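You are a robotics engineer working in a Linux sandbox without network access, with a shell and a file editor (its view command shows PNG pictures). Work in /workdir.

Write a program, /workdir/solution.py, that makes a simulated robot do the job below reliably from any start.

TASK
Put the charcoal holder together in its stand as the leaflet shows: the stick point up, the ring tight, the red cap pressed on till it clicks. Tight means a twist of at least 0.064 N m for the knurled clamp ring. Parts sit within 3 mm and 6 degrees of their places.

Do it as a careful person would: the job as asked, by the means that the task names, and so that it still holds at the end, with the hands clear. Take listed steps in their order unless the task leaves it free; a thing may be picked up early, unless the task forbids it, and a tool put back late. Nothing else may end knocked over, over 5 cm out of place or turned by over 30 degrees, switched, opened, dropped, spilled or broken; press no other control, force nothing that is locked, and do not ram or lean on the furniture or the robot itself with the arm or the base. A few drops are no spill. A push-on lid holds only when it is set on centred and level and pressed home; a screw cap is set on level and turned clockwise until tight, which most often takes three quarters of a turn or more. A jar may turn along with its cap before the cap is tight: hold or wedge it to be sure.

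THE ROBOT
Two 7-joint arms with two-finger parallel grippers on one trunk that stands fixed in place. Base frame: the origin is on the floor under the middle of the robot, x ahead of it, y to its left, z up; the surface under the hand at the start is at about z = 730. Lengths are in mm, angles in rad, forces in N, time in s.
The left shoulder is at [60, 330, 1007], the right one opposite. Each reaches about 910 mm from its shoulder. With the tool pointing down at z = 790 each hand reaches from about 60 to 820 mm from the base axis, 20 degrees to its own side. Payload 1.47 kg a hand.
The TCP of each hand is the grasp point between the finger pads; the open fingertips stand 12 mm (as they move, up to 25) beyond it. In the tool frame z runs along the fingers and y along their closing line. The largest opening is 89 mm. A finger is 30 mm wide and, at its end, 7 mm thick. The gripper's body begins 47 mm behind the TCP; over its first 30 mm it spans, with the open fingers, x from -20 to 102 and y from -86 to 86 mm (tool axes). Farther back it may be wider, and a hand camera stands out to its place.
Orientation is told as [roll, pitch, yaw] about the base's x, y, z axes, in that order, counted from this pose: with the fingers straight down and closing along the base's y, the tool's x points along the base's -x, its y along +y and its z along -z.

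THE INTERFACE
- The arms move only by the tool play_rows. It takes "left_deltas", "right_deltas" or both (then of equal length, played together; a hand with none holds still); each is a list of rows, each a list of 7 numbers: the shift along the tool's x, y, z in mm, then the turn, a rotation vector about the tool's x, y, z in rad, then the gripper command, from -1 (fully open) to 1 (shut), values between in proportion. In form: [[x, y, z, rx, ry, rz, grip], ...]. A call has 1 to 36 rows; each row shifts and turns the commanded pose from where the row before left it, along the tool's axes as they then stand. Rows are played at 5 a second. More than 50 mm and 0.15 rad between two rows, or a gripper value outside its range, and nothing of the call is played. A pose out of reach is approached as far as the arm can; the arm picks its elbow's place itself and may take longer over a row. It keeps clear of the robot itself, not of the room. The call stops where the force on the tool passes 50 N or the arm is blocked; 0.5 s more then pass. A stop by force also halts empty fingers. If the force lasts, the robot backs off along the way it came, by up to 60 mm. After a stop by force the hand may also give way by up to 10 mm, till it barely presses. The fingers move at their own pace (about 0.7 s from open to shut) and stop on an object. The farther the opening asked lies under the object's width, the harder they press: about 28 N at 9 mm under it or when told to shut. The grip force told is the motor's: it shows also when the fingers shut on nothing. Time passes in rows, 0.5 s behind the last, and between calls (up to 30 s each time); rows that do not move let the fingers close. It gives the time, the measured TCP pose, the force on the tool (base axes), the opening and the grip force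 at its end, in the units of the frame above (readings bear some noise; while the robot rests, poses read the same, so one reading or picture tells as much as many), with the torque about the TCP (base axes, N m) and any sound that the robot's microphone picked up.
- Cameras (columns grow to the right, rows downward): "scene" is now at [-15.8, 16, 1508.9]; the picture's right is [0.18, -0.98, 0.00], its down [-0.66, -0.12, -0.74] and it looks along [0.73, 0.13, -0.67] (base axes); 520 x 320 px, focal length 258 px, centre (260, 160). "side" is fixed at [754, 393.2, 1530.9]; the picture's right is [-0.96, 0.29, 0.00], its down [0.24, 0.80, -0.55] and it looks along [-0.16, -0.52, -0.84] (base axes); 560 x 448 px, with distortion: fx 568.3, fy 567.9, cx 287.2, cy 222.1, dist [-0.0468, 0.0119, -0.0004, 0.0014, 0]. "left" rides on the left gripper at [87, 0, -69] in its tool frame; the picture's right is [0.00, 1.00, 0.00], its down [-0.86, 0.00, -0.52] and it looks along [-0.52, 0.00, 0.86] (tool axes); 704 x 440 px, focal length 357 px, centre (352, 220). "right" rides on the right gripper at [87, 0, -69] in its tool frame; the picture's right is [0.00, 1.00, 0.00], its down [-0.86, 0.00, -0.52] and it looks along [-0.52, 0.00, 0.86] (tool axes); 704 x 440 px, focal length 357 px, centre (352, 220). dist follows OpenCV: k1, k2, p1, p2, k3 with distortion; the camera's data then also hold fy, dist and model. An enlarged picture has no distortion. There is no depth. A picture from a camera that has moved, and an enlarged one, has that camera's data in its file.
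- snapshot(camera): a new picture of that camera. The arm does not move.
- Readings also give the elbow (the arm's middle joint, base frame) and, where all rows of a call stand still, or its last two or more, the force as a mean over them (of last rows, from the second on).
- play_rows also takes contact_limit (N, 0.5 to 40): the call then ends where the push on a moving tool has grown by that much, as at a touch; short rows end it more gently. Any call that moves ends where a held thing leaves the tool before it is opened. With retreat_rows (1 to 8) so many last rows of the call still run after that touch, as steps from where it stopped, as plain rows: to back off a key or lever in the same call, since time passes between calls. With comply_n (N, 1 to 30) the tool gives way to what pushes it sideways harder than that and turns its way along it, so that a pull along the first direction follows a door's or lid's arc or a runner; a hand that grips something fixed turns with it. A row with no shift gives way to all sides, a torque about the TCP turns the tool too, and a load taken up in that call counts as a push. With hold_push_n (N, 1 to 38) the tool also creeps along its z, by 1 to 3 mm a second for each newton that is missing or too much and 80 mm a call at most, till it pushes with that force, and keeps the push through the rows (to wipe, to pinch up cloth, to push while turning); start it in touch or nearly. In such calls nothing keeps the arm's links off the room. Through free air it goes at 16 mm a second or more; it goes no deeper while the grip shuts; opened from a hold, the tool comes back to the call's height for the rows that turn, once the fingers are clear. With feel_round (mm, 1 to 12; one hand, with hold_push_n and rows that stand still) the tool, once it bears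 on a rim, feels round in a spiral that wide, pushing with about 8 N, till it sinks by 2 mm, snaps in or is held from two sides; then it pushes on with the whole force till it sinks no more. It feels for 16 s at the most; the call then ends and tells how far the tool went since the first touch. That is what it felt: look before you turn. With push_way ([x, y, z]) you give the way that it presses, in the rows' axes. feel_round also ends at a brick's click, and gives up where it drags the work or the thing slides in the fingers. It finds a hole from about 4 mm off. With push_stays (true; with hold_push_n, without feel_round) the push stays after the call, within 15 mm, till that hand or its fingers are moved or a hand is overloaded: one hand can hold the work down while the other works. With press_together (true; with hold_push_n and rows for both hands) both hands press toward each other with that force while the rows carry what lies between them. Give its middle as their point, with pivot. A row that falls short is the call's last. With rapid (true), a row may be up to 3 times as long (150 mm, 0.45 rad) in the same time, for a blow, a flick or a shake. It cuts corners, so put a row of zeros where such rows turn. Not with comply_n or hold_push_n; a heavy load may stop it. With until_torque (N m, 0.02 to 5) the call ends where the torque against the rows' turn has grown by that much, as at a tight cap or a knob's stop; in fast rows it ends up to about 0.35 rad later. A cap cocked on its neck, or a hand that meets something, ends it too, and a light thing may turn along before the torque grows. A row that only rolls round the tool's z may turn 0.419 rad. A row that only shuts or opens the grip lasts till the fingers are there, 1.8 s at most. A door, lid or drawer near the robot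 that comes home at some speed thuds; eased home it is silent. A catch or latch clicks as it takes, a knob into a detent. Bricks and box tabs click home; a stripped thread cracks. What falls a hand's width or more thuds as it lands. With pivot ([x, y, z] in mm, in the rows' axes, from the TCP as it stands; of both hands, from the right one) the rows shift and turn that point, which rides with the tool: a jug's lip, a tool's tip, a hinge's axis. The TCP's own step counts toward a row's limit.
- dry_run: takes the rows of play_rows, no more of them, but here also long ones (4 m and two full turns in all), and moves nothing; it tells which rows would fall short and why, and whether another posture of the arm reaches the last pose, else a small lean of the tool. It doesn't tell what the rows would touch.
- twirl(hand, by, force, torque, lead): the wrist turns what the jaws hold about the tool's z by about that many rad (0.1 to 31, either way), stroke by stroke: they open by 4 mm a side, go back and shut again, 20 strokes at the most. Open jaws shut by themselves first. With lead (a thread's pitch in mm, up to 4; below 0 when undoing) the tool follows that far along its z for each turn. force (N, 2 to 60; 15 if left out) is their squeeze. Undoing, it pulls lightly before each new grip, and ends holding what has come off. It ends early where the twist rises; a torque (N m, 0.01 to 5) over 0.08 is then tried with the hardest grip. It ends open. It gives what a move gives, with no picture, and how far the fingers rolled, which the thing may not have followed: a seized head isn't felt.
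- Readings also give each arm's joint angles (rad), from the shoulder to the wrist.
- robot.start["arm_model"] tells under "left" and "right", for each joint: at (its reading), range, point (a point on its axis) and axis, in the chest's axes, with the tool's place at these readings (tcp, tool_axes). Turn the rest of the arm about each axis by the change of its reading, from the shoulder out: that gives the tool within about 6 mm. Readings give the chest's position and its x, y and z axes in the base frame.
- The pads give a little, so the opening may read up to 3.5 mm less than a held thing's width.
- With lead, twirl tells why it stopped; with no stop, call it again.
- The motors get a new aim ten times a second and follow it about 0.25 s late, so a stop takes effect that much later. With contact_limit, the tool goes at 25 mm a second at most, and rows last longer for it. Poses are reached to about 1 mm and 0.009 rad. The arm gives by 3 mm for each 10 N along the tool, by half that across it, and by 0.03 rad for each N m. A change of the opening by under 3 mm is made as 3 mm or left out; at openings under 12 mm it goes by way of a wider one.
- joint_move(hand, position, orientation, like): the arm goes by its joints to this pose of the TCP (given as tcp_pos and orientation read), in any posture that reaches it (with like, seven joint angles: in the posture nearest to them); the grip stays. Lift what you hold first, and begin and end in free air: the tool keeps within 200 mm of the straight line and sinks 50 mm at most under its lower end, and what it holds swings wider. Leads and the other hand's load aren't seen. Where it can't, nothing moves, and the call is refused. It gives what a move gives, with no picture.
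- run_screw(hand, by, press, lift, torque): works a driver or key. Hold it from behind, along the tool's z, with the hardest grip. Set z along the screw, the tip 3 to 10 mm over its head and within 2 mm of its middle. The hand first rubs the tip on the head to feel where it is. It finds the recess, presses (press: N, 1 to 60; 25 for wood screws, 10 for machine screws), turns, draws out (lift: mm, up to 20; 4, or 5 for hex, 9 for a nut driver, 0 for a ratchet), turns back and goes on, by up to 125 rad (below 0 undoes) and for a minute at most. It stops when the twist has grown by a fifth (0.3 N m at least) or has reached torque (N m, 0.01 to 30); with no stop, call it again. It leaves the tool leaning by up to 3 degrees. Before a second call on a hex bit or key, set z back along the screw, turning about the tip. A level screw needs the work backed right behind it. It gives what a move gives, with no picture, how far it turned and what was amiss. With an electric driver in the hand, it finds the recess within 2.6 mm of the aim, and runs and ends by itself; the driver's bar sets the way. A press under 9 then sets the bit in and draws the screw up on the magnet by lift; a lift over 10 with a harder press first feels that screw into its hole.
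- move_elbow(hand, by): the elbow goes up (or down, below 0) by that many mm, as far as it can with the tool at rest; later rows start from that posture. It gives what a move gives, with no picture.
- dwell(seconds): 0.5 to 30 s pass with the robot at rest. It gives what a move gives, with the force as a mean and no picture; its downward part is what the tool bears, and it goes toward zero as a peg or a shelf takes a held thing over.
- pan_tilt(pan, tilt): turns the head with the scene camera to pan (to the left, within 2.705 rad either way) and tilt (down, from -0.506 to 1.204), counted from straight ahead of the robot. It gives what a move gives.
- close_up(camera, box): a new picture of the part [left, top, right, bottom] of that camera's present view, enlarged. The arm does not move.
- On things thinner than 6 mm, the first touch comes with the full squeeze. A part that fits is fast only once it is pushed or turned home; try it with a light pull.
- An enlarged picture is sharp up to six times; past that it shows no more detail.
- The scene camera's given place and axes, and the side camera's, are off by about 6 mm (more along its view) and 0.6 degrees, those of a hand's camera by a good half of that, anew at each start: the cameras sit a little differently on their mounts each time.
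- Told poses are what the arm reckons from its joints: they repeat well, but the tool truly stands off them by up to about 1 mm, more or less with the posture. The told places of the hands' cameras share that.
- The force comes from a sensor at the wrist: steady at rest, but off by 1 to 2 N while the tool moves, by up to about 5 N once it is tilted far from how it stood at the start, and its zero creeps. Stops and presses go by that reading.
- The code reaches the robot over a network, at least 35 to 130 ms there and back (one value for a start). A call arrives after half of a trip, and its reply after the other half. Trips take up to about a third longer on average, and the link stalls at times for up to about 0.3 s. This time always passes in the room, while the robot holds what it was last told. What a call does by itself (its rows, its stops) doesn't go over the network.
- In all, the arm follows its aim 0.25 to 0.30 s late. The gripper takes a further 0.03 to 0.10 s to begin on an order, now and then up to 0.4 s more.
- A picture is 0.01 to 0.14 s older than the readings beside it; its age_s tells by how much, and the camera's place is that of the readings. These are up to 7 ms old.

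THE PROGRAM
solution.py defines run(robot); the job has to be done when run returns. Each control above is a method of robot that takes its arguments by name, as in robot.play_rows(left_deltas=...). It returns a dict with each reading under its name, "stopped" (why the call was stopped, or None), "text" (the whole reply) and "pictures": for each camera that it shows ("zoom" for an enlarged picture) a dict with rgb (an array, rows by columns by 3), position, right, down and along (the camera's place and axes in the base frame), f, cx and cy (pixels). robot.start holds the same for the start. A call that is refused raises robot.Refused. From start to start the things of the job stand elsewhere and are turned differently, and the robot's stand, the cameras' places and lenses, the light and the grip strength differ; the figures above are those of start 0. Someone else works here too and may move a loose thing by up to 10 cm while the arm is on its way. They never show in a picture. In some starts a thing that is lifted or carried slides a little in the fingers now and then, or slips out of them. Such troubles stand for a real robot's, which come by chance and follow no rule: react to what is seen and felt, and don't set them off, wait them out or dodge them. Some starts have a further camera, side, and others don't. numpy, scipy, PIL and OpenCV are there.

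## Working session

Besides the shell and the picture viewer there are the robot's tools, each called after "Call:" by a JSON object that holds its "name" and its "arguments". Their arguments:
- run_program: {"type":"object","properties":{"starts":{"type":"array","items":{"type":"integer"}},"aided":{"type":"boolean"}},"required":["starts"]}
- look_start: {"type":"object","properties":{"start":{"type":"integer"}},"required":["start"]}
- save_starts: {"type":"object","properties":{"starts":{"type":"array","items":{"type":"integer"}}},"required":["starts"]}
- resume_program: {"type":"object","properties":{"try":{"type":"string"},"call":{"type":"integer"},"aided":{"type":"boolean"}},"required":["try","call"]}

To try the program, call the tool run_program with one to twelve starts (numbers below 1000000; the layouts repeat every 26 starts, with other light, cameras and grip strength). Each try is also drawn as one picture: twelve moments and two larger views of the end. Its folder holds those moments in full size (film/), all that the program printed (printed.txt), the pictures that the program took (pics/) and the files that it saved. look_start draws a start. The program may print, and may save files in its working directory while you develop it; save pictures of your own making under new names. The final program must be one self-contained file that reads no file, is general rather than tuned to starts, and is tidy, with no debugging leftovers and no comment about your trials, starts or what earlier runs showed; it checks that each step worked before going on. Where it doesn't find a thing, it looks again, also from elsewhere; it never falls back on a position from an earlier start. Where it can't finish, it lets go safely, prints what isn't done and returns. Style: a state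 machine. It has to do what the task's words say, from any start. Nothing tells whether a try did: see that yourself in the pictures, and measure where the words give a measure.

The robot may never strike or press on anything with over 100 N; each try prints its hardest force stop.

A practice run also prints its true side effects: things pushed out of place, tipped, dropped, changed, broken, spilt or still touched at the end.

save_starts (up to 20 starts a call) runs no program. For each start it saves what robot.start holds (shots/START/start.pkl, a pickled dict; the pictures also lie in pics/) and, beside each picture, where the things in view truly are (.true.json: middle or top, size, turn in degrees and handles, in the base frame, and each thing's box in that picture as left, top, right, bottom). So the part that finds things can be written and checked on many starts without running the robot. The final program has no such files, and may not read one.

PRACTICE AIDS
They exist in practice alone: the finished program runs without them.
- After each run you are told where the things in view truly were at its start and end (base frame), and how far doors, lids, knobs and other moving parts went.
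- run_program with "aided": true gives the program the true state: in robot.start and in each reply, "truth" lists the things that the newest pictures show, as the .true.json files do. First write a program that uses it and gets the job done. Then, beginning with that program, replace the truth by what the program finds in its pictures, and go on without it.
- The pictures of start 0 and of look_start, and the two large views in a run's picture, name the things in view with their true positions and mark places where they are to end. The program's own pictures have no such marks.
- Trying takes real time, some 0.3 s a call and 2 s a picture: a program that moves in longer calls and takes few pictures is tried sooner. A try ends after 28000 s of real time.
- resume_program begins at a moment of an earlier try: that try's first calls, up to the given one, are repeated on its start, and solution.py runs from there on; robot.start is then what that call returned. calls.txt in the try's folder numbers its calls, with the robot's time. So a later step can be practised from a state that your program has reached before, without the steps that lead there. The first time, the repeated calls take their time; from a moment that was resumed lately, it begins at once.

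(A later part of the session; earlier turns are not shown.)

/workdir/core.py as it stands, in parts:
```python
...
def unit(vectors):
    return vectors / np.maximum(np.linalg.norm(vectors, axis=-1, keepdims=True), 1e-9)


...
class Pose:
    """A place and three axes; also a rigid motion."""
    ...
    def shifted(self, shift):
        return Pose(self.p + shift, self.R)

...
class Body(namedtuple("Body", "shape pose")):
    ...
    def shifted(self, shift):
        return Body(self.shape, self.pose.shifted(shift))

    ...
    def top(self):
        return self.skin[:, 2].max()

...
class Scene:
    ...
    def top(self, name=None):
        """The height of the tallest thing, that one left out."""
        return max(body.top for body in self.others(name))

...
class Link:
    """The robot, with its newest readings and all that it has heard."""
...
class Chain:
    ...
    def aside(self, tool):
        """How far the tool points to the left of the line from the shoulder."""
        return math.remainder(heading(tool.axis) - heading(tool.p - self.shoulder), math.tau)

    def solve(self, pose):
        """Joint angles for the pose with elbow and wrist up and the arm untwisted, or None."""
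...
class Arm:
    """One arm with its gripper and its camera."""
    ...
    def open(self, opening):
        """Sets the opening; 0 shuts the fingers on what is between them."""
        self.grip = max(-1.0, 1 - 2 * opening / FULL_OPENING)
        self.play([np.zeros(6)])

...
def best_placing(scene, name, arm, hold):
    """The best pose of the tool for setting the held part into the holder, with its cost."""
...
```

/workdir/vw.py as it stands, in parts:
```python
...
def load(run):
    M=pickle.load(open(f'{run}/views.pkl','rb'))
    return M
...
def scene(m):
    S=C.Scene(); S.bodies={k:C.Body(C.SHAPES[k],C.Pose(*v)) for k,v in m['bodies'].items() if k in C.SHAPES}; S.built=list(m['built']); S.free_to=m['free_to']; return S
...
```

```bash
cd /workdir && cat src/b_vision.py src/c_scene.py src/z_dev.py x_drop.py build.sh
```

```text
# -------------------------------------------------------------------------------------- seeing

# A pixel's red over green, blue over green and brightness (logarithms), each against the
# table's, which takes the light's and the camera's cast out; and how rough it is round there.
Tints = namedtuple("Tints", "red blue light rough")
COLOURS = {
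    "table": lambda t: (abs(t.red) < 0.08) & (abs(t.blue) < 0.08),
    "board": lambda t: (abs(t.red - 0.16) < 0.07) & (abs(t.blue - 0.15) < 0.06),
    "stand": lambda t: t.blue - t.red > 0.07,
    "barrel": lambda t: (t.red > 0.27) & (t.red < 0.8) & (t.blue < 0.02),
    "collet": lambda t: (t.blue < -0.25) & (t.red < 0.8),
    "stick": lambda t: (t.light < -0.55) & (abs(t.red - 0.15) < 0.12) & (t.blue > -0.05),
    "ring": lambda t: (abs(t.red - 0.15) < 0.12) & (abs(t.blue - 0.1) < 0.1) & (t.rough > 0.04),
    "cap": lambda t: t.red > 0.65,
}
RAY_STEPS = np.geomspace(0.4, 130, 50)[:, None]


class View:
    """A picture, the pose of its camera, and the fingers that stand in it."""

    def __init__(self, picture, camera, blind=None):
        self.rgb, self.f, self.camera, self.blind = picture["rgb"], picture["f"], camera, blind
        self.centre = np.array([picture["cx"], picture["cy"]]) - 0.5
        self.size = np.array(self.rgb.shape[1::-1])
        self.maps = {}

    def project(self, points):
        q = self.camera.local(points)
        return self.centre + self.f * q[..., :2] / np.maximum(q[..., 2:], 1)

    def rays(self, pixels):
        flat = (pixels - self.centre) / self.f
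        return np.concatenate([flat, np.ones_like(flat[..., :1])], -1) @ self.camera.R.T

    def ground(self, pixels, z):
        """Where the pixels' rays come down to height z."""
        rays = self.rays(pixels)
        return self.camera.p + rays * (z - self.camera.p[2]) / np.minimum(rays[..., 2:], -0.05)

    def scale(self, points):
        """Pixels per mm."""
        return self.f / np.maximum(self.camera.local(points)[..., 2], 1)

    def shows(self, points):
        """Which points lie in the picture and clear of the fingers."""
        pixels = self.project(points)
        seen = ((pixels > 3) & (pixels < self.size - 4)).all(-1)
        if self.blind and seen.any():
            rays = unit(points[seen] - self.camera.p)[:, None] * np.arange(50, 150, 2)[:, None]
            nearer = np.arange(50, 150, 2) < self.f / self.scale(points[seen])[:, None]
            seen[seen] = ~(self.blind.solid(self.camera.p + rays) & nearer).any(1)
        return seen

    @staticmethod
    def sample(image, pixels):
        pixels = pixels.astype(np.float32)
        return cv2.remap(image, pixels[..., 0], pixels[..., 1], cv2.INTER_LINEAR)

    def across(self, pixels, normals, blur):
        """The squared contrast across the given lines less that along them, and their sum."""
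        blur = max(0.7, 2 ** (round(2 * math.log2(blur)) / 2))
        if blur not in self.maps:
            rgb = self.rgb.astype(np.float32) + 20
            soft, level = (cv2.GaussianBlur(rgb, (0, 0), k * blur) for k in (1, 4))
            gx, gy = (cv2.Sobel(soft, -1, *d) * (blur / 8) / level for d in ((1, 0), (0, 1)))
            self.maps[blur] = np.dstack([(gx * gx).sum(2), (gy * gy).sum(2), (gx * gy).sum(2)])
        xx, yy, xy = np.moveaxis(self.sample(self.maps[blur], pixels), -1, 0)
        nx, ny = normals[..., 0], normals[..., 1]
        return (xx - yy) * (nx * nx - ny * ny) + 4 * xy * nx * ny, xx + yy

    def colour(self, name):
        """A mask of the pixels with that thing's colour. The table must fill much of the view."""
        if "tints" not in self.maps:
            log = np.log(cv2.GaussianBlur(self.rgb.astype(np.float32), (0, 0), 0.8) + 8)
            red, blue, light = log[..., 0] - log[..., 1], log[..., 2] - log[..., 1], log.mean(2)
            table = red + blue < np.percentile(red + blue, 40)
            rough = np.sqrt(abs(cv2.blur(light ** 2, (7, 7)) - cv2.blur(light, (7, 7)) ** 2))
            self.maps["tints"] = Tints(*(tint - np.median(tint[table])
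                                         for tint in (red, blue, light)), rough)
        return COLOURS[name](self.maps["tints"]).astype(np.float32)

    def patch(self, body):
        """A mask of the pixels that the body covers."""
        hull = cv2.convexHull(self.project(body.skin).round().astype(np.int32))
        return cv2.fillConvexPoly(np.zeros(self.rgb.shape[:2], np.uint8), hull, 1) > 0

    def share(self, body, name):
        """How much of the body's place in the picture has that thing's colour."""
        patch = self.patch(body)
        return self.colour(name)[patch].sum() / max(1, patch.sum())

    def outline(self, body, hiding=(), gap=0.7):
        """The body's edges as far as neither it nor the `hiding` bodies cover them."""
        edges = body.shape.edges(body.pose.local(self.camera.p), gap)
        points, ways = body.pose.world(edges[:, :3]), edges[:, 3:] @ body.pose.R.T
        seen = self.shows(points)
        rays = points[seen, None] + unit(self.camera.p - points[seen])[:, None] * RAY_STEPS
        seen[seen] = ~np.any([other.solid(rays).any(1) for other in (body, *hiding)], 0)
        return Outline(self, points[seen], ways[seen])


class Outline:
    """Edge points that are expected in a view, with the edges' directions."""

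    def __init__(self, view, points, ways):
        self.view, self.points, self.ways = view, points, ways

    def drawn(self, motion):
        """The moved points, their pixels, normals and weights (foreshortened ones count less)."""
        points = motion.world(self.points)
        pixels = self.view.project(points)
        along = self.view.project(motion.world(self.points + 0.1 * self.ways)) - pixels
        weights = np.minimum(1, 10 * np.linalg.norm(along, axis=1) / self.view.scale(points))
        return points, pixels, unit(along)[:, ::-1] * (1, -1), weights

    def scores(self, shifts, blur):
        """How well the picture's edges run along the outline at each shift, from -1 to 1."""
        if len(self.points) < 8:
            return np.zeros(len(shifts))
        points, _, normals, weights = self.drawn(Pose())
        blur *= self.view.scale(points).mean()
        found = []
        for some in np.array_split(shifts, 1 + len(shifts) // 2000):
            across, total = self.view.across(self.view.project(points + some[:, None]),
                                             normals, blur)
            found.append(across / (total + 0.03 ** 2) @ weights / weights.sum())
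        return np.concatenate(found)

    def match(self, motion, reach):
        """Finds an edge beside each point: gives the way to it, its distance and its clarity."""
        view = self.view
        points, pixels, normals, weights = self.drawn(motion)
        scale = view.scale(points)
        span = max(2.0, reach * scale.mean())
        steps = np.linspace(-span, span, 25)
        across, _ = view.across(pixels[:, None] + normals[:, None] * steps[:, None],
                                normals[:, None], span / 6)
        contrast = np.sqrt(np.maximum(across, 0))
        before, here, after = contrast[:, :-2], contrast[:, 1:-1], contrast[:, 2:]
        peaks = here * ((here > before) & (here >= after))
        best = (peaks / (peaks + 0.05) * np.exp(-1.5 * (steps[1:-1] / span) ** 2)).argmax(1)
        a, b, c, peak = (v[np.arange(len(best)), best] for v in (before, here, after, peaks))
        between = np.clip(0.5 * (a - c) / np.minimum(a - 2 * b + c, -1e-9), -0.5, 0.5)
        offset = steps[best + 1] + between * (steps[1] - steps[0])
        slant = -((pixels - view.centre) * normals).sum(1) / view.f
        ways = unit(np.column_stack([normals, slant])) @ view.camera.R.T
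        clarity = peak ** 2 / (peak ** 2 + 0.02 ** 2)
        return points, ways, offset / scale / np.hypot(1, slant), clarity, weights


def align(outlines, about, window, doubt, axes=np.eye(3), step=0.5):
    """The motion that lays the outlines on the pictures' edges, and the share that then fits.

    Shifts along `axes` are tried within `window`. The best one is refined in all six freedoms
    (turning round `about`), each as far as its `doubt` allows.
    """
    outlines = [outline for outline in outlines if len(outline.points) >= 8]
    if not outlines:
        return Pose(), 0.0
    shifts = lattice(window, step) @ axes.T
    shift = shifts[sum(outline.scores(shifts, 0.6 * step) for outline in outlines).argmax()]
    motion, state, doubt = Pose(shift), np.zeros(6), np.array(doubt, float)
    for reach in (3 * step, 2 * step, 1, 0.7, 0.5, 0.5, 0.4):
        normal, pull, fitting = np.eye(6), -state, []
        for outline in outlines:
            points, ways, miss, clarity, weights = outline.match(motion, reach)
            slopes = np.hstack([ways @ axes, np.cross(points - about - shift, ways) @ axes]) * doubt
            weights = weights / weights.sum()
            trust = 30 * weights * clarity / ((0.4 * reach) ** 2 + miss ** 2)
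            normal, pull = normal + slopes.T * trust @ slopes, pull + slopes.T @ (trust * miss)
            near = np.maximum(0.25, 0.6 / outline.view.scale(points))
            fitting.append(weights @ (clarity * np.exp(-(miss / near) ** 2)))
        state = state + np.linalg.solve(normal, pull)
        change = (state * doubt).reshape(2, 3) @ axes.T
        motion = Pose(shift).turned(change[1], about + shift).shifted(change[0])
    return motion, float(np.mean(fitting))


def locate(views, guess, window, doubt, hiding=(), axes=np.eye(3), step=0.5, turns=((0, 0, 0),)):
    """The body near `guess` in the views, and how well it fits; each of the turns is tried."""
    results = []
    for vector in turns:
        body = guess.moved(Pose().turned(vector, guess.middle))
        outlines = [view.outline(body, hiding, gap=1.2) for view in views]
        motion, quality = align(outlines, body.middle, window, doubt, axes, step)
        results.append((body.moved(motion), quality))
    return max(results, key=lambda result: result[1])


def measure_mount(picture):
    """Where the hand camera truly sits, from the open fingers in its picture; None if unclear."""
    edges = np.vstack([line(np.multiply(a, side), np.multiply(b, side), 0.7)
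                       for a, b in FINGER_EDGES for side in ((1, 1, 1), (1, -1, 1))])
    view = View(picture, CAMERA_MOUNT)
    motion = Pose()
    for window, step in ((12, 0.8), (0, 0.3)):
        points = motion.world(edges[:, :3])
        seen = view.shows(points)
        outline = Outline(view, points[seen], edges[seen, 3:])
        further, quality = align([outline], CAMERA_MOUNT.p, [window] * 3, [3] * 3 + [0.006] * 3,
                                 CAMERA_MOUNT.R, step)
        motion = further @ motion
    return motion.inverse() @ CAMERA_MOUNT if quality > 0.7 else None


# ----------------------------------------------------------------------------------- the scene

HEX_TURNS = [a * UP for a in np.arange(6) * SIXTH / 6]
NO_TURN = HEX_TURNS[:1]


def blobs(mask, least):
    """The pixels of the mask's largest patches, if they have at least so many."""
    clean = cv2.morphologyEx(mask.astype(np.uint8), cv2.MORPH_OPEN, np.ones((5, 5)))
    _, labels, stats, _ = cv2.connectedComponentsWithStats(clean)
    order = 1 + np.argsort(-stats[1:, cv2.CC_STAT_AREA])
    return [np.argwhere(labels == k)[:, ::-1] for k in order[:4]
            if stats[k, cv2.CC_STAT_AREA] >= least]


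def find_board(view):
    found = [(None, 0.35)]
    for pixels in blobs(view.colour("board"), 6000):
        flat = view.ground(pixels, TABLE + BOARD_TOP)[:, :2].astype(np.float32)
        (x, y), _, degrees = cv2.minAreaRect(flat)
        guess = Body(SHAPES["board"], Pose((x, y, TABLE), turn(math.radians(degrees) * UP)))
        turns = [(k * math.pi / 2 + off) * UP for k in range(4) for off in (-0.04, 0, 0.04)]
        found.append(locate([view], guess, (20, 20, 0), (5, 5, 1, 0, 0, 0.05), step=1.5,
                            turns=turns))
    return max(found, key=lambda result: result[1])[0]


def find_stand(view):
    """The stand; unlike its pictures on the leaflet, it has the table round it."""
    found = [(None, 0.25)]
    for pixels in blobs(view.colour("stand"), 1500):
        x, y, _ = view.ground(pixels, TABLE + 15).mean(0)
        stand, quality = locate([view], Body(SHAPES["stand"], Pose((x, y, TABLE))), (18, 18, 0),
                                (3, 3, 0, 0, 0, 0.3), step=1, turns=HEX_TURNS)
        around = view.project(stand.pose.world(circle(56, 0, 5)[:, :3]))
        if view.sample(view.colour("table"), around[None]).mean() > 0.3:
            found.append((stand, quality))
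    return max(found, key=lambda result: result[1])[0]


def free_depth(view):
    """How far ahead the table is seen to be free of the leaflet."""
    cells = np.stack(np.meshgrid(np.arange(400, 1100, 4), np.arange(-250, 251, 10), TABLE), -1)
    table = view.sample(view.colour("table"), view.project(cells[:, :, 0]))
    free = cv2.erode(table, np.ones((1, 3))) > 0.9
    depths = (free * cells[:, :, 0, 0]).max(1)
    return np.percentile(depths[depths > 0], 25) if depths.any() else None


def near(body, other):
    return np.linalg.norm(body.middle - other.middle) < 25


def by_place(bodies):
    """The bodies in groups, each of those that are near its first."""
    if not bodies:
        return []
    return [[body for body in bodies if near(body, bodies[0])],
            *by_place([body for body in bodies if not near(body, bodies[0])])]


class Rest(enum.Enum):
    """How a loose part may rest, from the likeliest way on."""

    IN_PLACE = enum.auto()
    FALLEN = enum.auto()
    LEANING = enum.auto()

    def ways(self, name):
        """The part's axes, its floor's height, and its middle's height over that floor."""
        shape, sunk = SHAPES[name], PARTS[name].sunk
        leans = np.linspace(0, 2.1, round(shape.height / 3.5))[1:]
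        tilts = {Rest.IN_PLACE: [0], Rest.FALLEN: [0, shape.lying_tilt], Rest.LEANING: leans}[self]
        for tilt in tilts:
            depth = sunk if tilt < 0.6 and self is not Rest.FALLEN else 0
            height = -((shape.skin - shape.middle) @ turn(tilt * Y)[2]).min()
            yaws = np.linspace(0, math.tau, 1 + int(shape.height * math.sin(tilt)), endpoint=False)
            spins = HEX_TURNS[::3 if tilt else 1] if shape.hexagonal else NO_TURN
            for yaw, spin in itertools.product(yaws, spins):
                axes = turn(yaw * UP) @ turn(tilt * Y) @ turn(spin)
                yield axes, TABLE + BOARD_TOP, height - depth
                if self is not Rest.IN_PLACE:
                    yield axes, TABLE, height


class Scene:
    """What is known of the things on the table."""

    def __init__(self):
        self.bodies = {}
        self.built = []
        self.pegs = {}
        self.free_to = None

    def others(self, name):
        return [body for other, body in self.bodies.items() if other != name]

    def holder(self):
        """The stand and the parts that are in it."""
        return [self.bodies[name] for name in ("stand", *self.built)]

    def move_holder(self, motion):
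        for name in ("stand", *self.built):
            self.bodies[name] = self.bodies[name].moved(motion)

    def note_peg(self, name):
        """Keeps in mind where on the board the part stood at first: a peg is under it."""
        if name in PEGS and name not in self.pegs:
            place = self.bodies["board"].pose.inverse() @ self.bodies[name].pose
            self.pegs[name] = Body(PEGS[name], place)

    def top(self, name=None):
        """The height of the tallest thing, that one left out."""
        return max(body.top for body in self.others(name))

    def floor(self, points):
        """The height of the table or the board under the points."""
        local = self.bodies["board"].pose.local(points)
        return TABLE + BOARD_TOP * (abs(local[..., :2]) < SHAPES["board"].boxes[0, 1, :2]).all(-1)

    def seated(self, name):
        """The part as it would sit in the holder."""
        base = self.bodies[PARTS[name].base]
        x, y, _ = base.pose.world(base.shape.height * UP)
        pose = Pose((x, y, TABLE + PARTS[name].seat), self.bodies["stand"].pose.R)
        return Body(SHAPES[name], pose)

    def obstacles(self, name):
        """Points on everything but that part, with the leaflet as a wall that leans back."""
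        wall = lattice((0, 400, 140), 10) + (self.free_to, 0, TABLE + 140)
        wall[:, 0] += 0.25 * (wall[:, 2] - TABLE)
        pegs = [peg.moved(self.bodies["board"].pose) for peg in self.pegs.values()]
        return np.vstack([wall, *(body.skin for body in self.others(name) + pegs)])

    def hunt(self, view, name, rest):
        """Likely poses of the loose part in a view from high up, the best first."""
        shape = SHAPES[name]
        colour = view.colour(name)
        for other in self.bodies.keys() - {name, "board"}:
            colour[view.patch(self.bodies[other])] = 0
        colour = cv2.blur(colour, (5, 5))
        pixels = np.argwhere(colour > 0.3)[:, ::-1]
        pixels = pixels[pixels.sum(1) % 2 == 0]
        spots = view.ground(pixels, TABLE + BOARD_TOP)
        pixels = pixels[view.shows(spots) & (spots[:, 0] < self.free_to + 40)]
        tiles = (pixels // 40) @ (1, 100)
        found = []
        for axes, floor, height in rest.ways(name):
            middles = view.ground(pixels, floor + height)
            length = shape.height * axes[:, 2]
            supports = middles - np.clip(5 * axes[2, 2], -0.5, 0.5) * length
            likely = (self.floor(supports) == floor) & (middles[:, 0] < self.free_to)
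            for along in (-0.25, 0.25):
                spine = view.project(middles + along * length)
                u, v = np.clip(spine.round(), 0, view.size - 1).astype(int).T
                likely &= colour[v, u] > 0.2
            for tile in np.unique(tiles[likely]):
                spots = middles[likely & (tiles == tile)]
                first = spots[len(spots) // 2]
                body = Body(shape, Pose(first - axes @ shape.middle, axes))
                outline = view.outline(body, [self.bodies["board"]], gap=2.5)
                scores = outline.scores(spots - first, 0.9)
                found.append((scores.max(), body.shifted(spots[scores.argmax()] - first)))
        picked = []
        for _, body in sorted(found, key=lambda result: -result[0]):
            alike = sum(near(other, body) for other in picked)
            if len(picked) < 36 and alike < 9 and view.shows(body.skin[::5]).mean() > 0.7:
                picked.append(body)
        fits = [self.refit([view], name, body, 2, rest) for body in picked]
        ranked = [(quality * math.sqrt(view.share(body, name)), body) for body, quality in fits]
        return [body for rank, body in sorted(ranked, key=lambda result: -result[0]) if rank > 0.25]

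    def refit(self, views, name, guess, window, rest=None):
        """The loose part near its supposed pose, and how well it fits."""
        doubt = (3, 3, 1, 0.005, 0.005, 0.1)
        if rest is Rest.LEANING:
            doubt = (3, 3, 3, 0.07, 0.07, 0.1)
            if len(views) > 1:
                guess, _ = locate(views, guess, (3, 3, 16), doubt, self.others(name),
                                  frame(unit(guess.middle - views[0].camera.p), X), step=1)
        return locate(views, guess, (window, window, 0), doubt, self.others(name))




# ======================= development harness (not part of the final program)
import sys, pickle, time, traceback, contextlib
np.set_printoptions(precision=1, suppress=True, linewidth=200)
DEV = dict(drop=None)
class Rec:
    def __init__(s, robot):
        s._r=robot; s.start=robot.start; s.Refused=robot.Refused; s.truth={}; s.log=open('log.txt','w'); s.n=0; s.last=dict(robot.start); s.note(robot.start); s.hook=None
    def note(s,r):
        for t in r.get('truth',[]) or []: s.truth[t['name'].split()[-1]]=t
    def __getattr__(s,name):
        f=getattr(s._r,name)
        def call(**k):
            if s.hook: k=s.hook(name,k) or k
            try: r=f(**k)
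            except s.Refused as e: print('REFUSED',name,{a:np.round(b,1) for a,b in k.items() if a in('position','like')},str(e)[:300],file=s.log,flush=True); raise
            s.n+=1; s.note(r); s.last.update(r)
            h=k.get('hand') or k.get('camera') or ('left' if 'left_deltas' in k else 'right' if 'right_deltas' in k else None)
            o=f"{s.n} {name} "+' '.join(f"{a}={len(b) if 'deltas' in a else b}" for a,b in k.items() if a not in('like','position','orientation'))
            if h and h+'_tcp_pos' in r: o+=f" -> {r[h+'_tcp_pos']} F{r[h+'_ft_force']} T{r[h+'_wrist_torque']} w{r[h+'_width']}/{r[h+'_grip_force']} q{np.array(r[h+'_joint angles'])} t{r['time_s']}"
            if r.get('stopped') or r.get('heard'): o+=f" STOP {r.get('stopped')} HEARD {r.get('heard')}"
            if 'out of reach' in r.get('text',''): o+=' OUT-OF-REACH'
            print(o,file=s.log,flush=True); return r
        return call
class Tee:
    def __init__(s,*f): s.f=f
    def write(s,t):
        for f in s.f: f.write(t)
    def flush(s): pass
def run(robot):
    rec=Rec(robot); fits=[]; g=globals(); loc=g['locate']; t0=time.time()
    def logged(views,guess,window,doubt,hiding=(),*a,**k):
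        b,q=loc(views,guess,window,doubt,hiding,*a,**k)
        if views and views[0].f>400:
            n=[m for m in SHAPES if SHAPES[m] is b.shape][0]; t=rec.truth.get(n)
            print(f"   FIT {n} q={q:.2f} moved={b.pose.p-guess.pose.p} mid={b.middle} tilt={math.degrees(math.acos(min(1,b.pose.axis[2]))):.1f}",
                  f"err={b.middle-t['centre']} true_tilt={t['tilt']}" if t else '',file=rec.log)
            for v in (views if job.now!='survey' or q>0.5 else []):
                im=v.rgb.copy()
                for x,y in v.project(v.outline(b,hiding,1.5).points): cv2.circle(im,(int(x*16),int(y*16)),16,(0,255,255),-1,cv2.LINE_AA,4)
                cv2.putText(im,f"{rec.n} {job.now} {n} {q:.2f}",(4,24),0,0.8,(255,255,0),2); fits.append(cv2.resize(im,None,fx=.5,fy=.5,interpolation=cv2.INTER_AREA))
        return b,q
    g['locate']=logged
    metas=[]; av=Arm.view
    def view(arm,picture):
        v=av(arm,picture)
        if picture is not robot.start['pictures'][arm.side]:
            metas.append(dict(n=rec.n,state=job.now,part=job.part,side=arm.side,f=v.f,centre=v.centre,cam=(v.camera.p,v.camera.R),tool=(arm.pose.p,arm.pose.R),opening=arm.opening,truth={k:dict(t) for k,t in rec.truth.items()},
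                 built=list(job.scene.built),free_to=job.scene.free_to,hold=job.hold and (job.hold.p,job.hold.R),bodies={k:(b.pose.p,b.pose.R) for k,b in job.scene.bodies.items()},png=cv2.imencode('.png',picture['rgb'])[1]))
        return v
    Arm.view=view
    job=Job(rec); job.now=''
    for st in State:
        n=st.name.lower()
        if hasattr(job,n):
            def wrap(f=getattr(job,n),n=n):
                job.now=n; print('==',n,job.part,job.arm.side,round(time.time()-t0),file=rec.log); r=f()
                if n=='approach' and job.plan: p=job.plan; print('   PLAN',p.arm.side,p.opening,'tilt',round(math.acos(-p.on_part.axis[2]),2),'along',round(p.on_part.world(22*UP)[2]),file=rec.log)
                return r
            setattr(job,n,wrap)
    if 'setup' in g: g['setup'](job,rec)
    try:
        with contextlib.redirect_stdout(Tee(sys.stdout,rec.log)): job.run()
    except Exception: traceback.print_exc(file=sys.stdout)
    finally:
        pickle.dump(metas,open('views.pkl','wb')); Arm.view=av; g['locate']=loc; print('real',round(time.time()-t0),'calls',rec.n,'sim',rec.last['time_s'])
        for k in range(0,len(fits),30):
            F=fits[k:k+30]; M=np.zeros((220*((len(F)+4)//5),352*5,3),np.uint8)
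            for i,im in enumerate(F): M[i//5*220:i//5*220+im.shape[0],i%5*352:i%5*352+im.shape[1]]=im[:220,:352]
            cv2.imwrite(f'fits{k//30}.jpg',M[...,::-1])

def setup(job,rec):
    import random
    rnd=random.Random(int(abs(rec.start['right_tcp_pos'][1]*1000+rec.start['left_tcp_pos'][0]*10))+SEED)
    dropped=set(); carry=job.carry
    def dropping():
        name,arm=job.part,job.arm
        if name not in dropped and name in DROPS and job.holds():
            dropped.add(name)
            arm.rise(arm.pose.p[2]+job.scene.top(name)+20-Body(SHAPES[name],arm.pose@job.hold).bottom)
            if rnd.random()<0.5: d=np.array([rnd.gauss(-8,22),rnd.gauss(0,22),0])
            else:
                d=((job.scene.bodies['stand'].middle-arm.pose.p)*(1,1,0)-50*X)*rnd.uniform(0.3,0.7)
            arm.shift(d); g=arm.grip; arm.open(arm.opening+10); arm.open(0)
            print('INJECTED drop',name,d,file=rec.log)
        return carry()
    job.carry=dropping
SEED=0; DROPS=('barrel','collet','stick','ring','cap')
#!/bin/sh
# build.sh [dev [extra.py]]
cd /workdir; cat src/[a-e]_*.py > core.py
if [ "$1" = dev ]; then cat core.py src/z_dev.py $2 > solution.py; else cp core.py solution.py; fi
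python -c "import ast;ast.parse(open('solution.py').read())"
```

```bash
cd /workdir && cat runs/025_start27/printed.txt | head -40; grep -nE "^==|joint_move|INJECT|PLAN|:" runs/025_start27/log.txt | cut -c1-220 | sed -n 1,140p
```

```text
barrel: it has left the fingers
barrel: it cannot be brought to the holder so
barrel: it cannot be brought to the holder so
barrel: it cannot be brought to the holder so
barrel: it cannot be brought to the holder so
barrel: it cannot be brought to the holder so
barrel: it cannot be brought to the holder so
barrel: it cannot be brought to the holder so
barrel: it cannot be brought to the holder so
barrel: it cannot be brought to the holder so
barrel: it cannot be brought to the holder so
barrel: it cannot be brought to the holder so
barrel: it cannot be brought to the holder so
barrel: it cannot be brought to the holder so
barrel: it cannot be brought to the holder so
Not done: barrel into the stand; collet into the barrel; stick into the collet; ring on and tight; cap on and clicked ('approach' keeps failing for the barrel).
real 494 calls 347 sim 577.0
1:== prepare barrel left 0
3:2 joint_move hand=left -> [599.7, 440.0, 999.9] F[0.3, -0.2, -0.2] T[0.02, 0.01, 0.01] w88.8/0.0 q[ 0.  -0.  -0.2  2.2 -0.   0.6  0. ] t4.6
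7:6 joint_move hand=right -> [599.9, -440.6, 1000.2] F[-0.2, 0.2, 0.2] T[-0.03, -0.02, -0.01] w88.8/0.1 q[-0.3 -0.   0.1  2.1  0.   0.6 -0. ] t10.4
10:== survey barrel left 9
11:9 joint_move hand=left -> [579.6, -0.7, 1010.3] F[0.6, 0.2, -0.2] T[-0.03, 0.06, -0.02] w88.8/0.0 q[ 0.7  0.2 -0.1  1.9 -0.5  0.7  1. ] t13.8
20:== approach barrel left 14
21:14 joint_move hand=left -> [683.0, -131.4, 908.6] F[0.7, 0.5, -0.1] T[-0.08, 0.05, -0.07] w88.8/0.0 q[ 0.5  0.8  0.2  1.2  0.2  0.6 -0.5] t20.3
31:   PLAN left 40.0 tilt 0.55 along 58
32:== grasp barrel left 21
40:INJECTED drop barrel [ 2.9 -4.1  0. ]
41:== carry barrel left 36
44:barrel: it has left the fingers
45:== survey barrel left 39
46:31 joint_move hand=left -> [579.6, 0.5, 1010.2] F[0.5, -0.3, -0.1] T[0.05, 0.06, 0.02] w32.1/0.0 q[ 0.8  0.2 -0.1  1.9 -0.5  0.7  0.9] t47.4
85:== approach barrel left 60
86:42 joint_move hand=left -> [633.7, -60.9, 899.8] F[0.0, 0.4, -0.1] T[-0.07, -0.01, 0.01] w88.5/0.0 q[ 0.6  0.7 -0.   1.3  0.1  1.   2.6] t70.2
96:   PLAN left 32.0 tilt 1.37 along 88
97:== grasp barrel left 82
102:== carry barrel left 92
106:barrel: it cannot be brought to the holder so
107:== set_down barrel left 96
108:57 joint_move hand=left -> [456.4, 44.5, 939.8] F[0.5, 0.0, -0.6] T[-0.02, 0.06, -0.01] w23.1/27.9 q[0.5 0.  0.  2.1 0.2 0.9 2. ] t92.5
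110:59 play_rows left_deltas=23 contact_limit=2 -> [456.5, 45.1, 757.7] F[0.0, 0.1, 0.5] T[-0.01, -0.03, 0.02] w23.1/28.1 q[0.5 0.4 0.1 2.3 0.3 0.4 1.9] t99.8 STOP stopped in row 23 (left hand): the force on the tool cha
113:== approach barrel left 107
115:63 joint_move hand=left -> [456.3, 5.4, 899.6] F[0.2, -0.2, -0.1] T[0.0, 0.04, 0.0] w41.7/0.1 q[0.6 0.1 0.1 2.1 0.2 0.8 2.1] t105.5
125:   PLAN left 40.0 tilt 1.37 along 48
126:== grasp barrel left 116
128:72 play_rows left_deltas=9 contact_limit=2 -> [456.2, 4.5, 756.4] F[0.3, 0.0, 0.6] T[-0.01, 0.02, 0.01] w41.7/0.1 q[0.6 0.4 0.1 2.2 0.3 0.4 2. ] t119.8 STOP stopped in row 9 (left hand): the force on the tool changed
132:== carry barrel left 123
136:barrel: it cannot be brought to the holder so
137:== set_down barrel left 128
138:79 joint_move hand=left -> [457.2, 4.8, 939.0] F[0.2, -0.1, -0.3] T[0.0, 0.0, 0.0] w22.8/27.8 q[0.6 0.1 0.1 2.  0.2 0.9 2.1] t129.8
140:81 play_rows left_deltas=23 contact_limit=2 -> [456.8, 4.7, 758.1] F[0.5, 0.0, 0.2] T[-0.02, 0.04, -0.02] w22.8/28.0 q[0.6 0.4 0.  2.2 0.3 0.4 1.9] t137.4 STOP stopped in row 23 (left hand): the force on the tool cha
143:== approach barrel left 138
145:85 joint_move hand=left -> [456.8, 5.1, 899.4] F[0.0, 0.1, -0.1] T[-0.02, -0.01, 0.0] w40.8/0.1 q[ 0.6  0.1 -0.   2.1  0.2  0.8  2. ] t143.0
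155:   PLAN left 40.0 tilt 1.37 along 48
156:== grasp barrel left 147
158:94 play_rows left_deltas=9 contact_limit=2 -> [456.7, 6.1, 756.8] F[0.1, 0.0, 0.3] T[-0.03, -0.01, 0.01] w40.8/0.1 q[0.6 0.4 0.  2.2 0.3 0.4 1.9] t156.8 STOP stopped in row 9 (left hand): the force on the tool change
162:== carry barrel left 153
166:barrel: it cannot be brought to the holder so
167:== set_down barrel left 157
168:101 joint_move hand=left -> [456.8, 4.8, 938.6] F[-0.1, 0.3, -1.1] T[-0.09, -0.02, 0.0] w22.8/27.6 q[0.6 0.1 0.  2.1 0.2 0.9 2.1] t165.9
170:103 play_rows left_deltas=23 contact_limit=2 -> [456.6, 4.3, 757.9] F[0.3, 0.2, 0.0] T[-0.05, 0.0, 0.0] w22.8/28.0 q[0.6 0.4 0.1 2.2 0.3 0.4 1.9] t173.3 STOP stopped in row 23 (left hand): the force on the tool chang
173:== approach barrel left 168
175:107 joint_move hand=left -> [456.8, 4.7, 899.8] F[0.1, 0.4, -0.3] T[-0.07, -0.01, 0.0] w40.8/0.1 q[0.6 0.1 0.  2.1 0.2 0.8 2. ] t178.9
185:   PLAN left 40.0 tilt 1.37 along 48
186:== grasp barrel left 177
188:116 play_rows left_deltas=9 contact_limit=2 -> [456.5, 4.8, 756.9] F[0.5, 0.2, -0.1] T[-0.04, 0.06, 0.0] w40.8/0.0 q[0.6 0.4 0.1 2.2 0.3 0.4 1.9] t192.8 STOP stopped in row 9 (left hand): the force on the tool change
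192:== carry barrel left 182
196:barrel: it cannot be brought to the holder so
197:== set_down barrel left 187
198:123 joint_move hand=left -> [456.8, 5.6, 939.2] F[0.3, 0.1, -0.5] T[-0.03, 0.02, 0.01] w22.8/27.9 q[0.6 0.1 0.  2.1 0.2 0.9 2.1] t201.8
200:125 play_rows left_deltas=23 contact_limit=2 -> [456.3, 6.2, 757.9] F[0.6, 0.0, -0.1] T[-0.03, 0.05, 0.0] w22.8/28.4 q[0.6 0.4 0.1 2.2 0.3 0.4 1.9] t209.2 STOP stopped in row 23 (left hand): the force on the tool cha
203:== approach barrel left 197
205:129 joint_move hand=left -> [456.8, 6.4, 900.0] F[0.1, 0.3, -0.4] T[-0.06, -0.01, 0.01] w40.8/0.0 q[0.6 0.1 0.  2.1 0.2 0.8 2. ] t215.1
215:   PLAN left 40.0 tilt 1.37 along 48
216:== grasp barrel left 206
218:138 play_rows left_deltas=9 contact_limit=2 -> [455.9, 6.1, 756.4] F[0.2, 0.2, 0.0] T[-0.07, 0.0, 0.0] w40.8/0.2 q[0.6 0.4 0.1 2.2 0.3 0.4 1.9] t229.0 STOP stopped in row 9 (left hand): the force on the tool changed 
222:== carry barrel left 211
226:barrel: it cannot be brought to the holder so
227:== set_down barrel left 216
228:145 joint_move hand=left -> [457.3, 5.3, 939.1] F[0.0, 0.3, -0.5] T[-0.07, -0.02, 0.01] w22.8/27.7 q[0.6 0.1 0.  2.1 0.2 0.9 2.1] t238.0
230:147 play_rows left_deltas=23 contact_limit=2 -> [456.7, 5.5, 757.8] F[0.3, 0.4, 0.0] T[-0.07, 0.01, 0.0] w22.8/27.5 q[0.6 0.4 0.1 2.2 0.3 0.4 1.9] t245.5 STOP stopped in row 23 (left hand): the force on the tool chan
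233:== approach barrel left 226
235:151 joint_move hand=left -> [457.0, 35.1, 899.6] F[-0.1, 0.0, -0.5] T[-0.02, -0.02, 0.02] w40.8/0.1 q[0.6 0.1 0.  2.2 0.2 0.8 2. ] t251.1
245:   PLAN left 40.0 tilt 1.37 along 78
246:== grasp barrel left 237
248:160 play_rows left_deltas=9 contact_limit=2 -> [456.6, 34.8, 756.7] F[0.0, -0.2, 0.1] T[0.01, -0.02, 0.01] w40.8/0.0 q[0.5 0.4 0.1 2.2 0.4 0.4 1.9] t265.0 STOP stopped in row 9 (left hand): the force on the tool chan
252:== carry barrel left 243
256:barrel: it cannot be brought to the holder so
257:== set_down barrel left 247
258:167 joint_move hand=left -> [457.2, 35.2, 939.8] F[0.2, 1.0, -0.2] T[-0.12, 0.01, 0.01] w22.8/28.0 q[0.5 0.  0.  2.1 0.2 0.9 2. ] t274.0
260:169 play_rows left_deltas=23 contact_limit=2 -> [457.3, 35.1, 757.9] F[0.1, 0.3, -0.6] T[-0.07, -0.01, 0.0] w22.8/28.0 q[0.5 0.4 0.1 2.2 0.3 0.4 1.9] t281.5 STOP stopped in row 23 (left hand): the force on the tool c
263:== approach barrel left 258
265:173 joint_move hand=left -> [457.5, 4.9, 899.9] F[0.4, 0.2, -0.5] T[-0.05, 0.05, -0.01] w40.8/0.0 q[0.6 0.1 0.1 2.1 0.2 0.8 2.1] t287.2
275:   PLAN left 40.0 tilt 1.37 along 48
276:== grasp barrel left 266
278:182 play_rows left_deltas=9 contact_limit=2 -> [457.3, 6.3, 756.8] F[0.1, 0.3, -0.2] T[-0.11, -0.02, 0.0] w40.8/0.1 q[0.6 0.4 0.1 2.2 0.3 0.4 1.9] t301.0 STOP stopped in row 9 (left hand): the force on the tool chang
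282:== carry barrel left 271
286:barrel: it cannot be brought to the holder so
287:== set_down barrel left 276
288:189 joint_move hand=left -> [456.9, 5.3, 939.2] F[0.3, 0.3, -0.4] T[-0.06, 0.02, -0.01] w22.8/27.7 q[0.6 0.1 0.1 2.1 0.2 0.9 2.1] t309.6
290:191 play_rows left_deltas=23 contact_limit=2 -> [456.9, 5.0, 758.2] F[0.3, 0.3, 0.1] T[-0.06, 0.0, -0.01] w22.8/27.4 q[0.6 0.4 0.  2.2 0.3 0.4 1.9] t317.1 STOP stopped in row 23 (left hand): the force on the tool cha
293:== approach barrel left 285
295:195 joint_move hand=left -> [456.6, 35.2, 899.5] F[0.0, 0.7, -0.3] T[-0.11, -0.01, 0.0] w40.8/0.0 q[ 0.6  0.1 -0.   2.2  0.2  0.8  2. ] t322.8
305:   PLAN left 40.0 tilt 1.37 along 78
306:== grasp barrel left 295
311:== carry barrel left 299
315:barrel: it cannot be brought to the holder so
316:== set_down barrel left 304
317:210 joint_move hand=left -> [456.9, 35.3, 939.5] F[0.4, 0.3, -0.4] T[-0.06, 0.03, -0.01] w23.1/28.0 q[0.5 0.  0.  2.1 0.2 0.9 2. ] t345.1
319:212 play_rows left_deltas=23 contact_limit=2 -> [457.1, 35.2, 758.1] F[0.1, 0.3, -0.4] T[-0.05, 0.01, -0.01] w23.1/28.1 q[0.5 0.4 0.1 2.2 0.3 0.4 1.9] t352.6 STOP stopped in row 23 (left hand): the force on the tool 
322:== approach barrel left 315
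324:216 joint_move hand=left -> [457.3, 5.3, 899.7] F[0.5, 0.2, -0.6] T[-0.07, 0.06, -0.02] w40.8/0.1 q[0.6 0.1 0.1 2.1 0.2 0.8 2.1] t358.4
334:   PLAN left 40.0 tilt 1.37 along 48
335:== grasp barrel left 325
337:225 play_rows left_deltas=9 contact_limit=2 -> [457.2, 5.6, 756.6] F[0.0, 0.4, 0.0] T[-0.08, -0.03, 0.01] w40.8/0.1 q[0.6 0.4 0.1 2.2 0.3 0.4 2. ] t372.3 STOP stopped in row 9 (left hand): the force on the tool chang
341:== carry barrel left 330
345:barrel: it cannot be brought to the holder so
346:== set_down barrel left 335
347:232 joint_move hand=left -> [457.5, 5.2, 939.9] F[0.4, 0.5, -0.6] T[-0.1, 0.02, 0.0] w22.8/27.7 q[0.6 0.1 0.1 2.1 0.2 0.9 2.1] t381.4
349:234 play_rows left_deltas=23 contact_limit=2 -> [457.1, 5.4, 757.7] F[0.4, 0.6, -0.2] T[-0.11, 0.01, -0.01] w22.8/28.0 q[0.6 0.4 0.  2.2 0.3 0.4 1.9] t388.8 STOP stopped in row 23 (left hand): the force on the tool c
352:== approach barrel left 345
354:238 joint_move hand=left -> [457.5, 5.7, 899.9] F[0.1, 0.2, -0.7] T[-0.06, -0.01, -0.01] w40.8/0.1 q[ 0.6  0.1 -0.   2.1  0.2  0.8  2. ] t394.5
364:   PLAN left 40.0 tilt 1.37 along 48
365:== grasp barrel left 354
367:247 play_rows left_deltas=9 contact_limit=2 -> [457.1, 5.0, 756.7] F[0.3, 0.3, 0.2] T[-0.08, 0.0, -0.01] w40.8/0.1 q[0.6 0.4 0.  2.2 0.3 0.4 1.9] t408.3 STOP stopped in row 9 (left hand): the force on the tool change
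371:== carry barrel left 359
375:barrel: it cannot be brought to the holder so
376:== set_down barrel left 364
377:254 joint_move hand=left -> [456.6, 5.5, 939.7] F[0.6, 0.2, -0.9] T[-0.05, 0.06, 0.0] w22.8/28.0 q[0.6 0.1 0.  2.1 0.2 0.9 2.1] t417.2
379:256 play_rows left_deltas=23 contact_limit=2 -> [456.6, 4.8, 757.7] F[0.4, 0.2, 0.0] T[-0.03, -0.01, 0.01] w22.8/28.4 q[0.6 0.4 0.1 2.2 0.3 0.4 1.9] t424.6 STOP stopped in row 23 (left hand): the force on the tool ch
382:== approach barrel left 373
384:260 joint_move hand=left -> [457.0, 5.1, 900.0] F[0.3, 0.4, -0.4] T[-0.08, 0.02, -0.01] w40.8/0.0 q[0.6 0.1 0.  2.1 0.2 0.8 2. ] t430.2
394:   PLAN left 40.0 tilt 1.37 along 48
395:== grasp barrel left 382
397:269 play_rows left_deltas=9 contact_limit=2 -> [456.2, 5.9, 756.7] F[0.5, 0.0, -0.3] T[-0.05, 0.03, -0.01] w40.8/0.1 q[0.6 0.4 0.1 2.2 0.3 0.4 1.9] t444.2 STOP stopped in row 9 (left hand): the force on the tool chan
401:== carry barrel left 387
405:barrel: it cannot be brought to the holder so
406:== set_down barrel left 391
407:276 joint_move hand=left -> [456.7, 5.4, 939.0] F[0.3, 0.5, -0.8] T[-0.09, 0.03, 0.0] w22.8/27.6 q[0.6 0.1 0.  2.1 0.2 0.9 2.1] t453.2
409:278 play_rows left_deltas=23 contact_limit=2 -> [456.8, 5.4, 758.2] F[0.1, 0.4, -0.3] T[-0.08, -0.03, 0.0] w22.8/28.2 q[0.6 0.4 0.1 2.2 0.3 0.4 1.9] t460.4 STOP stopped in row 22 (left hand): the force on the tool ch
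412:== approach barrel left 401
414:282 joint_move hand=left -> [456.8, 34.8, 899.7] F[0.4, 0.8, -0.4] T[-0.12, 0.03, -0.01] w40.8/0.0 q[0.6 0.1 0.  2.2 0.2 0.8 2. ] t466.1
424:   PLAN left 40.0 tilt 1.37 along 78
425:== grasp barrel left 410
427:291 play_rows left_deltas=9 contact_limit=2 -> [457.1, 34.9, 756.7] F[0.3, 0.6, -0.2] T[-0.11, 0.02, 0.0] w40.8/0.2 q[0.6 0.4 0.1 2.2 0.4 0.4 1.8] t480.2 STOP stopped in row 9 (left hand): the force on the tool chang
431:== carry barrel left 416
435:barrel: it cannot be brought to the holder so
436:== set_down barrel left 420
437:298 joint_move hand=left -> [456.8, 35.1, 939.5] F[-0.3, 0.6, -0.6] T[-0.09, -0.06, 0.01] w23.1/27.8 q[0.6 0.  0.  2.1 0.2 0.9 2. ] t489.5
439:300 play_rows left_deltas=23 contact_limit=2 -> [456.7, 35.1, 758.0] F[0.4, 0.3, -0.6] T[-0.06, 0.04, -0.01] w22.8/27.7 q[0.5 0.4 0.1 2.2 0.4 0.4 1.9] t496.9 STOP stopped in row 23 (left hand): the force on the tool 
442:== approach barrel left 430
444:304 joint_move hand=left -> [456.4, 35.0, 899.6] F[0.1, 0.6, -0.9] T[-0.11, -0.02, 0.0] w40.8/0.0 q[0.6 0.1 0.  2.2 0.2 0.8 2. ] t502.4
454:   PLAN left 40.0 tilt 1.37 along 78
455:== grasp barrel left 440
460:== carry barrel left 445
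464:barrel: it cannot be brought to the holder so
465:== set_down barrel left 450
466:319 joint_move hand=left -> [456.7, 34.6, 939.7] F[0.0, 0.6, -0.6] T[-0.1, -0.02, 0.01] w23.1/27.9 q[0.5 0.  0.  2.1 0.2 0.9 2. ] t525.1
```

```bash
cd /workdir && sed -n 97,108p runs/025_start27/log.txt | cut -c1-260; sed -n 132,137p runs/025_start27/log.txt | cut -c1-260; cat vw.py | head -60; grep -n "" runs/025_start27/calls.txt | sed -n 50,62p | cut -c1-400
```

```text
== grasp barrel left 82
50 play_rows left_deltas=7 contact_limit=4 -> [634.2, -61.6, 781.1] F[-0.2, 0.1, 0.1] T[-0.02, -0.03, 0.02] w32.4/0.1 q[ 0.6  0.9 -0.   1.4  0.1  0.7  2.6] t81.3
51 play_rows left_deltas=9 contact_limit=2 -> [634.0, -61.5, 775.4] F[-0.1, 0.2, 1.1] T[0.01, 0.02, 0.0] w32.4/0.0 q[ 0.6  0.9 -0.   1.4  0.1  0.7  2.6] t83.7
52 play_rows left_deltas=1 -> [634.3, -61.8, 775.8] F[0.4, -0.2, 2.6] T[0.02, 0.04, -0.01] w23.1/28.2 q[ 0.6  0.9 -0.   1.4  0.1  0.7  2.6] t84.7
53 play_rows left_deltas=5 -> [633.7, -61.3, 794.1] F[0.5, 0.0, -0.4] T[0.01, 0.07, -0.01] w23.1/27.5 q[ 0.6  0.8 -0.   1.4  0.1  0.8  2.6] t86.4
== carry barrel left 92
54 play_rows left_deltas=3 -> [633.8, -61.7, 867.3] F[0.1, 0.0, -0.3] T[0.0, 0.0, 0.0] w23.1/28.1 q[0.6 0.7 0.  1.3 0.1 0.9 2.6] t87.6
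55 play_rows left_deltas=6 -> [536.0, -61.7, 1006.4] F[0.2, 0.0, -0.5] T[0.0, 0.01, 0.02] w23.1/27.7 q[0.7 0.3 0.  1.5 0.1 1.1 2.7] t89.6
56 dwell seconds=0.5
barrel: it cannot be brought to the holder so
== set_down barrel left 96
57 joint_move hand=left -> [456.4, 44.5, 939.8] F[0.5, 0.0, -0.6] T[-0.02, 0.06, -0.01] w23.1/27.9 q[0.5 0.  0.  2.1 0.2 0.9 2. ] t92.5
== carry barrel left 123
76 play_rows left_deltas=4 -> [455.8, 5.4, 867.3] F[0.3, 0.0, -0.5] T[-0.01, 0.04, 0.0] w22.8/27.9 q[0.6 0.2 0.1 2.1 0.2 0.7 2. ] t125.5
77 play_rows left_deltas=6 -> [357.8, 5.8, 1007.3] F[-0.2, 0.2, -0.6] T[-0.06, -0.03, 0.0] w22.8/27.7 q[ 0.6 -0.2  0.1  2.2  0.2  1.   2.2] t127.3
78 dwell seconds=0.5
barrel: it cannot be brought to the holder so
== set_down barrel left 128
import core as C, pickle, glob, cv2, math, numpy as np
np.set_printoptions(precision=2,suppress=True,linewidth=190)
def load(run):
    M=pickle.load(open(f'{run}/views.pkl','rb'))
    return M
def view(m):
    rgb=cv2.imdecode(m['png'],1); tool=C.Pose(*m['tool'])
    return C.View(dict(rgb=rgb,f=m['f'],cx=m['centre'][0]+.5,cy=m['centre'][1]+.5),C.Pose(*m['cam']),C.Body(C.fingers(m['opening'],0.7),tool))
def scene(m):
    S=C.Scene(); S.bodies={k:C.Body(C.SHAPES[k],C.Pose(*v)) for k,v in m['bodies'].items() if k in C.SHAPES}; S.built=list(m['built']); S.free_to=m['free_to']; return S
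def draw(v,bodies,hiding=(),text=''):
    im=v.rgb.copy()
    for b in bodies:
        for x,y in v.project(v.outline(b,hiding,1.5).points): cv2.circle(im,(int(x*16),int(y*16)),14,(0,255,255),-1,cv2.LINE_AA,4)
    cv2.putText(im,text,(4,24),0,0.8,(255,255,0),2); return im
def sheet(ims,name,cols=3,s=1.0):
    ims=[cv2.resize(i,(int(704*s),int(440*s)),interpolation=cv2.INTER_AREA) for i in ims]
    while len(ims)%cols: ims.append(ims[0]*0)
    cv2.imwrite(name,np.vstack([np.hstack(ims[i:i+cols]) for i in range(0,len(ims),cols)])[...,::-1])
50:50 81.3 s play_rows
51:51 83.7 s play_rows
52:52 84.7 s play_rows
53:53 86.4 s play_rows
54:54 87.6 s play_rows
55:55 89.6 s play_rows
56:56 90.7 s dwell
57:57 92.5 s joint_move
58:58 94.8 s play_rows
59:59 99.8 s play_rows
60:60 101.1 s play_rows
61:61 102.3 s play_rows
62:62 104.6 s play_rows
```

```bash
cd /workdir && ./build.sh && ls shots | head -40 | tr '\n' ' '; sed -n 1,25p t11.py; cat > t23.py <<'E'
from vw import *
import os
M=load('runs/025_start27')
p='shots/27/start.pkl' if os.path.exists('shots/27/start.pkl') else 'shots/1/start.pkl'
st=pickle.load(open(p,'rb'))
class R: start=st
link=C.Link(R); arm=C.Arm(link,'left')
for m in M:
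    if m['hold'] and m['state']=='approach' and m['n']>56:
        S=scene(m); hold=C.Pose(*m['hold']); c,place=C.best_placing(S,'barrel',arm,hold)
        if place is None: print(m['n'],None); continue
        UP=C.UP
        ahead = C.unit(place.axis * (1, 1, 0))
        before = place.shifted(-50 * ahead - (place @ hold).p[2] * UP)
        height = S.top('barrel') + 20
        left = np.cross(UP, ahead)
        away = (S.bodies["stand"].middle - S.bodies["board"].middle) @ left
        before, height = before.shifted(math.copysign(65, away) * left), height + 140
        g=before.shifted(height*UP)
        print(m['n'],round(c,2),place.p,place.axis,'aside',round(arm.chain.aside(place),2),arm.chain.solve(place),'|',g.p,round(arm.chain.aside(g),2),arm.chain.solve(g))
        if m['n']>120: break
E
python t23.py
```

```text
0 1 10 11 12 2 26 27 28 29 3 30 31 32 33 34 35 36 37 38 4 5 52 53 54 55 56 57 58 6 7 8 9 import core as C, pickle, json, math, time, numpy as np
np.set_printoptions(precision=2,suppress=True,linewidth=170)
class R: pass
import glob
def allT(i):
    T=[]
    for k in (i,i+26,i+52):
        for f in glob.glob(f'shots/{k}/pics/*.true.json'):
            t=json.load(open(f)); T+=t['things'] if isinstance(t,dict) else t
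    return T
def setup(i):
    r=R(); r.start=pickle.load(open(f'shots/{i}/start.pkl','rb')); T=allT(i)
    T={t['name'].split()[-1]:t for t in T}; S=C.Scene(); L=C.Link(r); arms=[C.Arm(L,s) for s in ('left','right')]
    for n in C.SHAPES:
        t=T[n]; S.bodies[n]=C.Body(C.SHAPES[n],C.Pose([*t['centre'][:2],t['foot_top_z'][0]],C.turn(math.radians(t['yaw']+90*(n=='board'))*C.UP)))
    S.free_to=min(832,T['board']['centre'][0]+130)
    return S,arms
if __name__=='__main__':
  for i in range(13):
    
    try: S,arms=setup(i)
    except KeyError as e: print(i,e); continue
    o=[]; t=time.time()
    for n in C.PARTS:
        g=C.plan_grasp(S,n,arms)
66 0.04 [654.95 121.61 829.52] [ 0.08 -0.98 -0.2 ] aside -1.16 [ 0.1   0.88 -0.18  1.61  1.58  1.48 -2.46] | [ 715.93  176.44 1071.3 ] -1.26 [ 0.    0.69 -0.22  1.26  1.48  1.63 -1.96]
69 0.04 [654.95 121.61 829.52] [ 0.08 -0.98 -0.2 ] aside -1.16 [ 0.1   0.88 -0.18  1.61  1.58  1.48 -2.46] | [ 715.93  176.44 1071.3 ] -1.26 [ 0.    0.69 -0.22  1.26  1.48  1.63 -1.96]
88 0.04 [654.89 122.02 789.81] [ 0.08 -0.98 -0.2 ] aside -1.16 [ 0.1   0.97 -0.18  1.56  1.6   1.49 -2.51] | [ 715.79  176.94 1031.58] -1.26 [ 0.01  0.73 -0.22  1.3   1.49  1.62 -2.03]
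91 0.04 [654.89 122.02 789.81] [ 0.08 -0.98 -0.2 ] aside -1.16 [ 0.1   0.97 -0.18  1.56  1.6   1.49 -2.51] | [ 715.79  176.94 1031.58] -1.26 [ 0.01  0.73 -0.22  1.3   1.49  1.62 -2.03]
110 0.04 [654.93 121.91 789.73] [ 0.07 -0.98 -0.2 ] aside -1.16 [ 0.1   0.97 -0.18  1.56  1.6   1.49 -2.51] | [ 715.93  176.71 1031.51] -1.26 [ 0.01  0.73 -0.22  1.3   1.49  1.62 -2.03]
113 0.04 [654.93 121.91 789.73] [ 0.07 -0.98 -0.2 ] aside -1.16 [ 0.1   0.97 -0.18  1.56  1.6   1.49 -2.51] | [ 715.93  176.71 1031.51] -1.26 [ 0.01  0.73 -0.22  1.3   1.49  1.62 -2.03]
132 0.04 [654.88 122.29 790.31] [ 0.08 -0.98 -0.2 ] aside -1.16 [ 0.1   0.97 -0.18  1.56  1.6   1.49 -2.51] | [ 715.83  177.15 1032.08] -1.26 [ 0.01  0.73 -0.22  1.3   1.49  1.62 -2.03]
```

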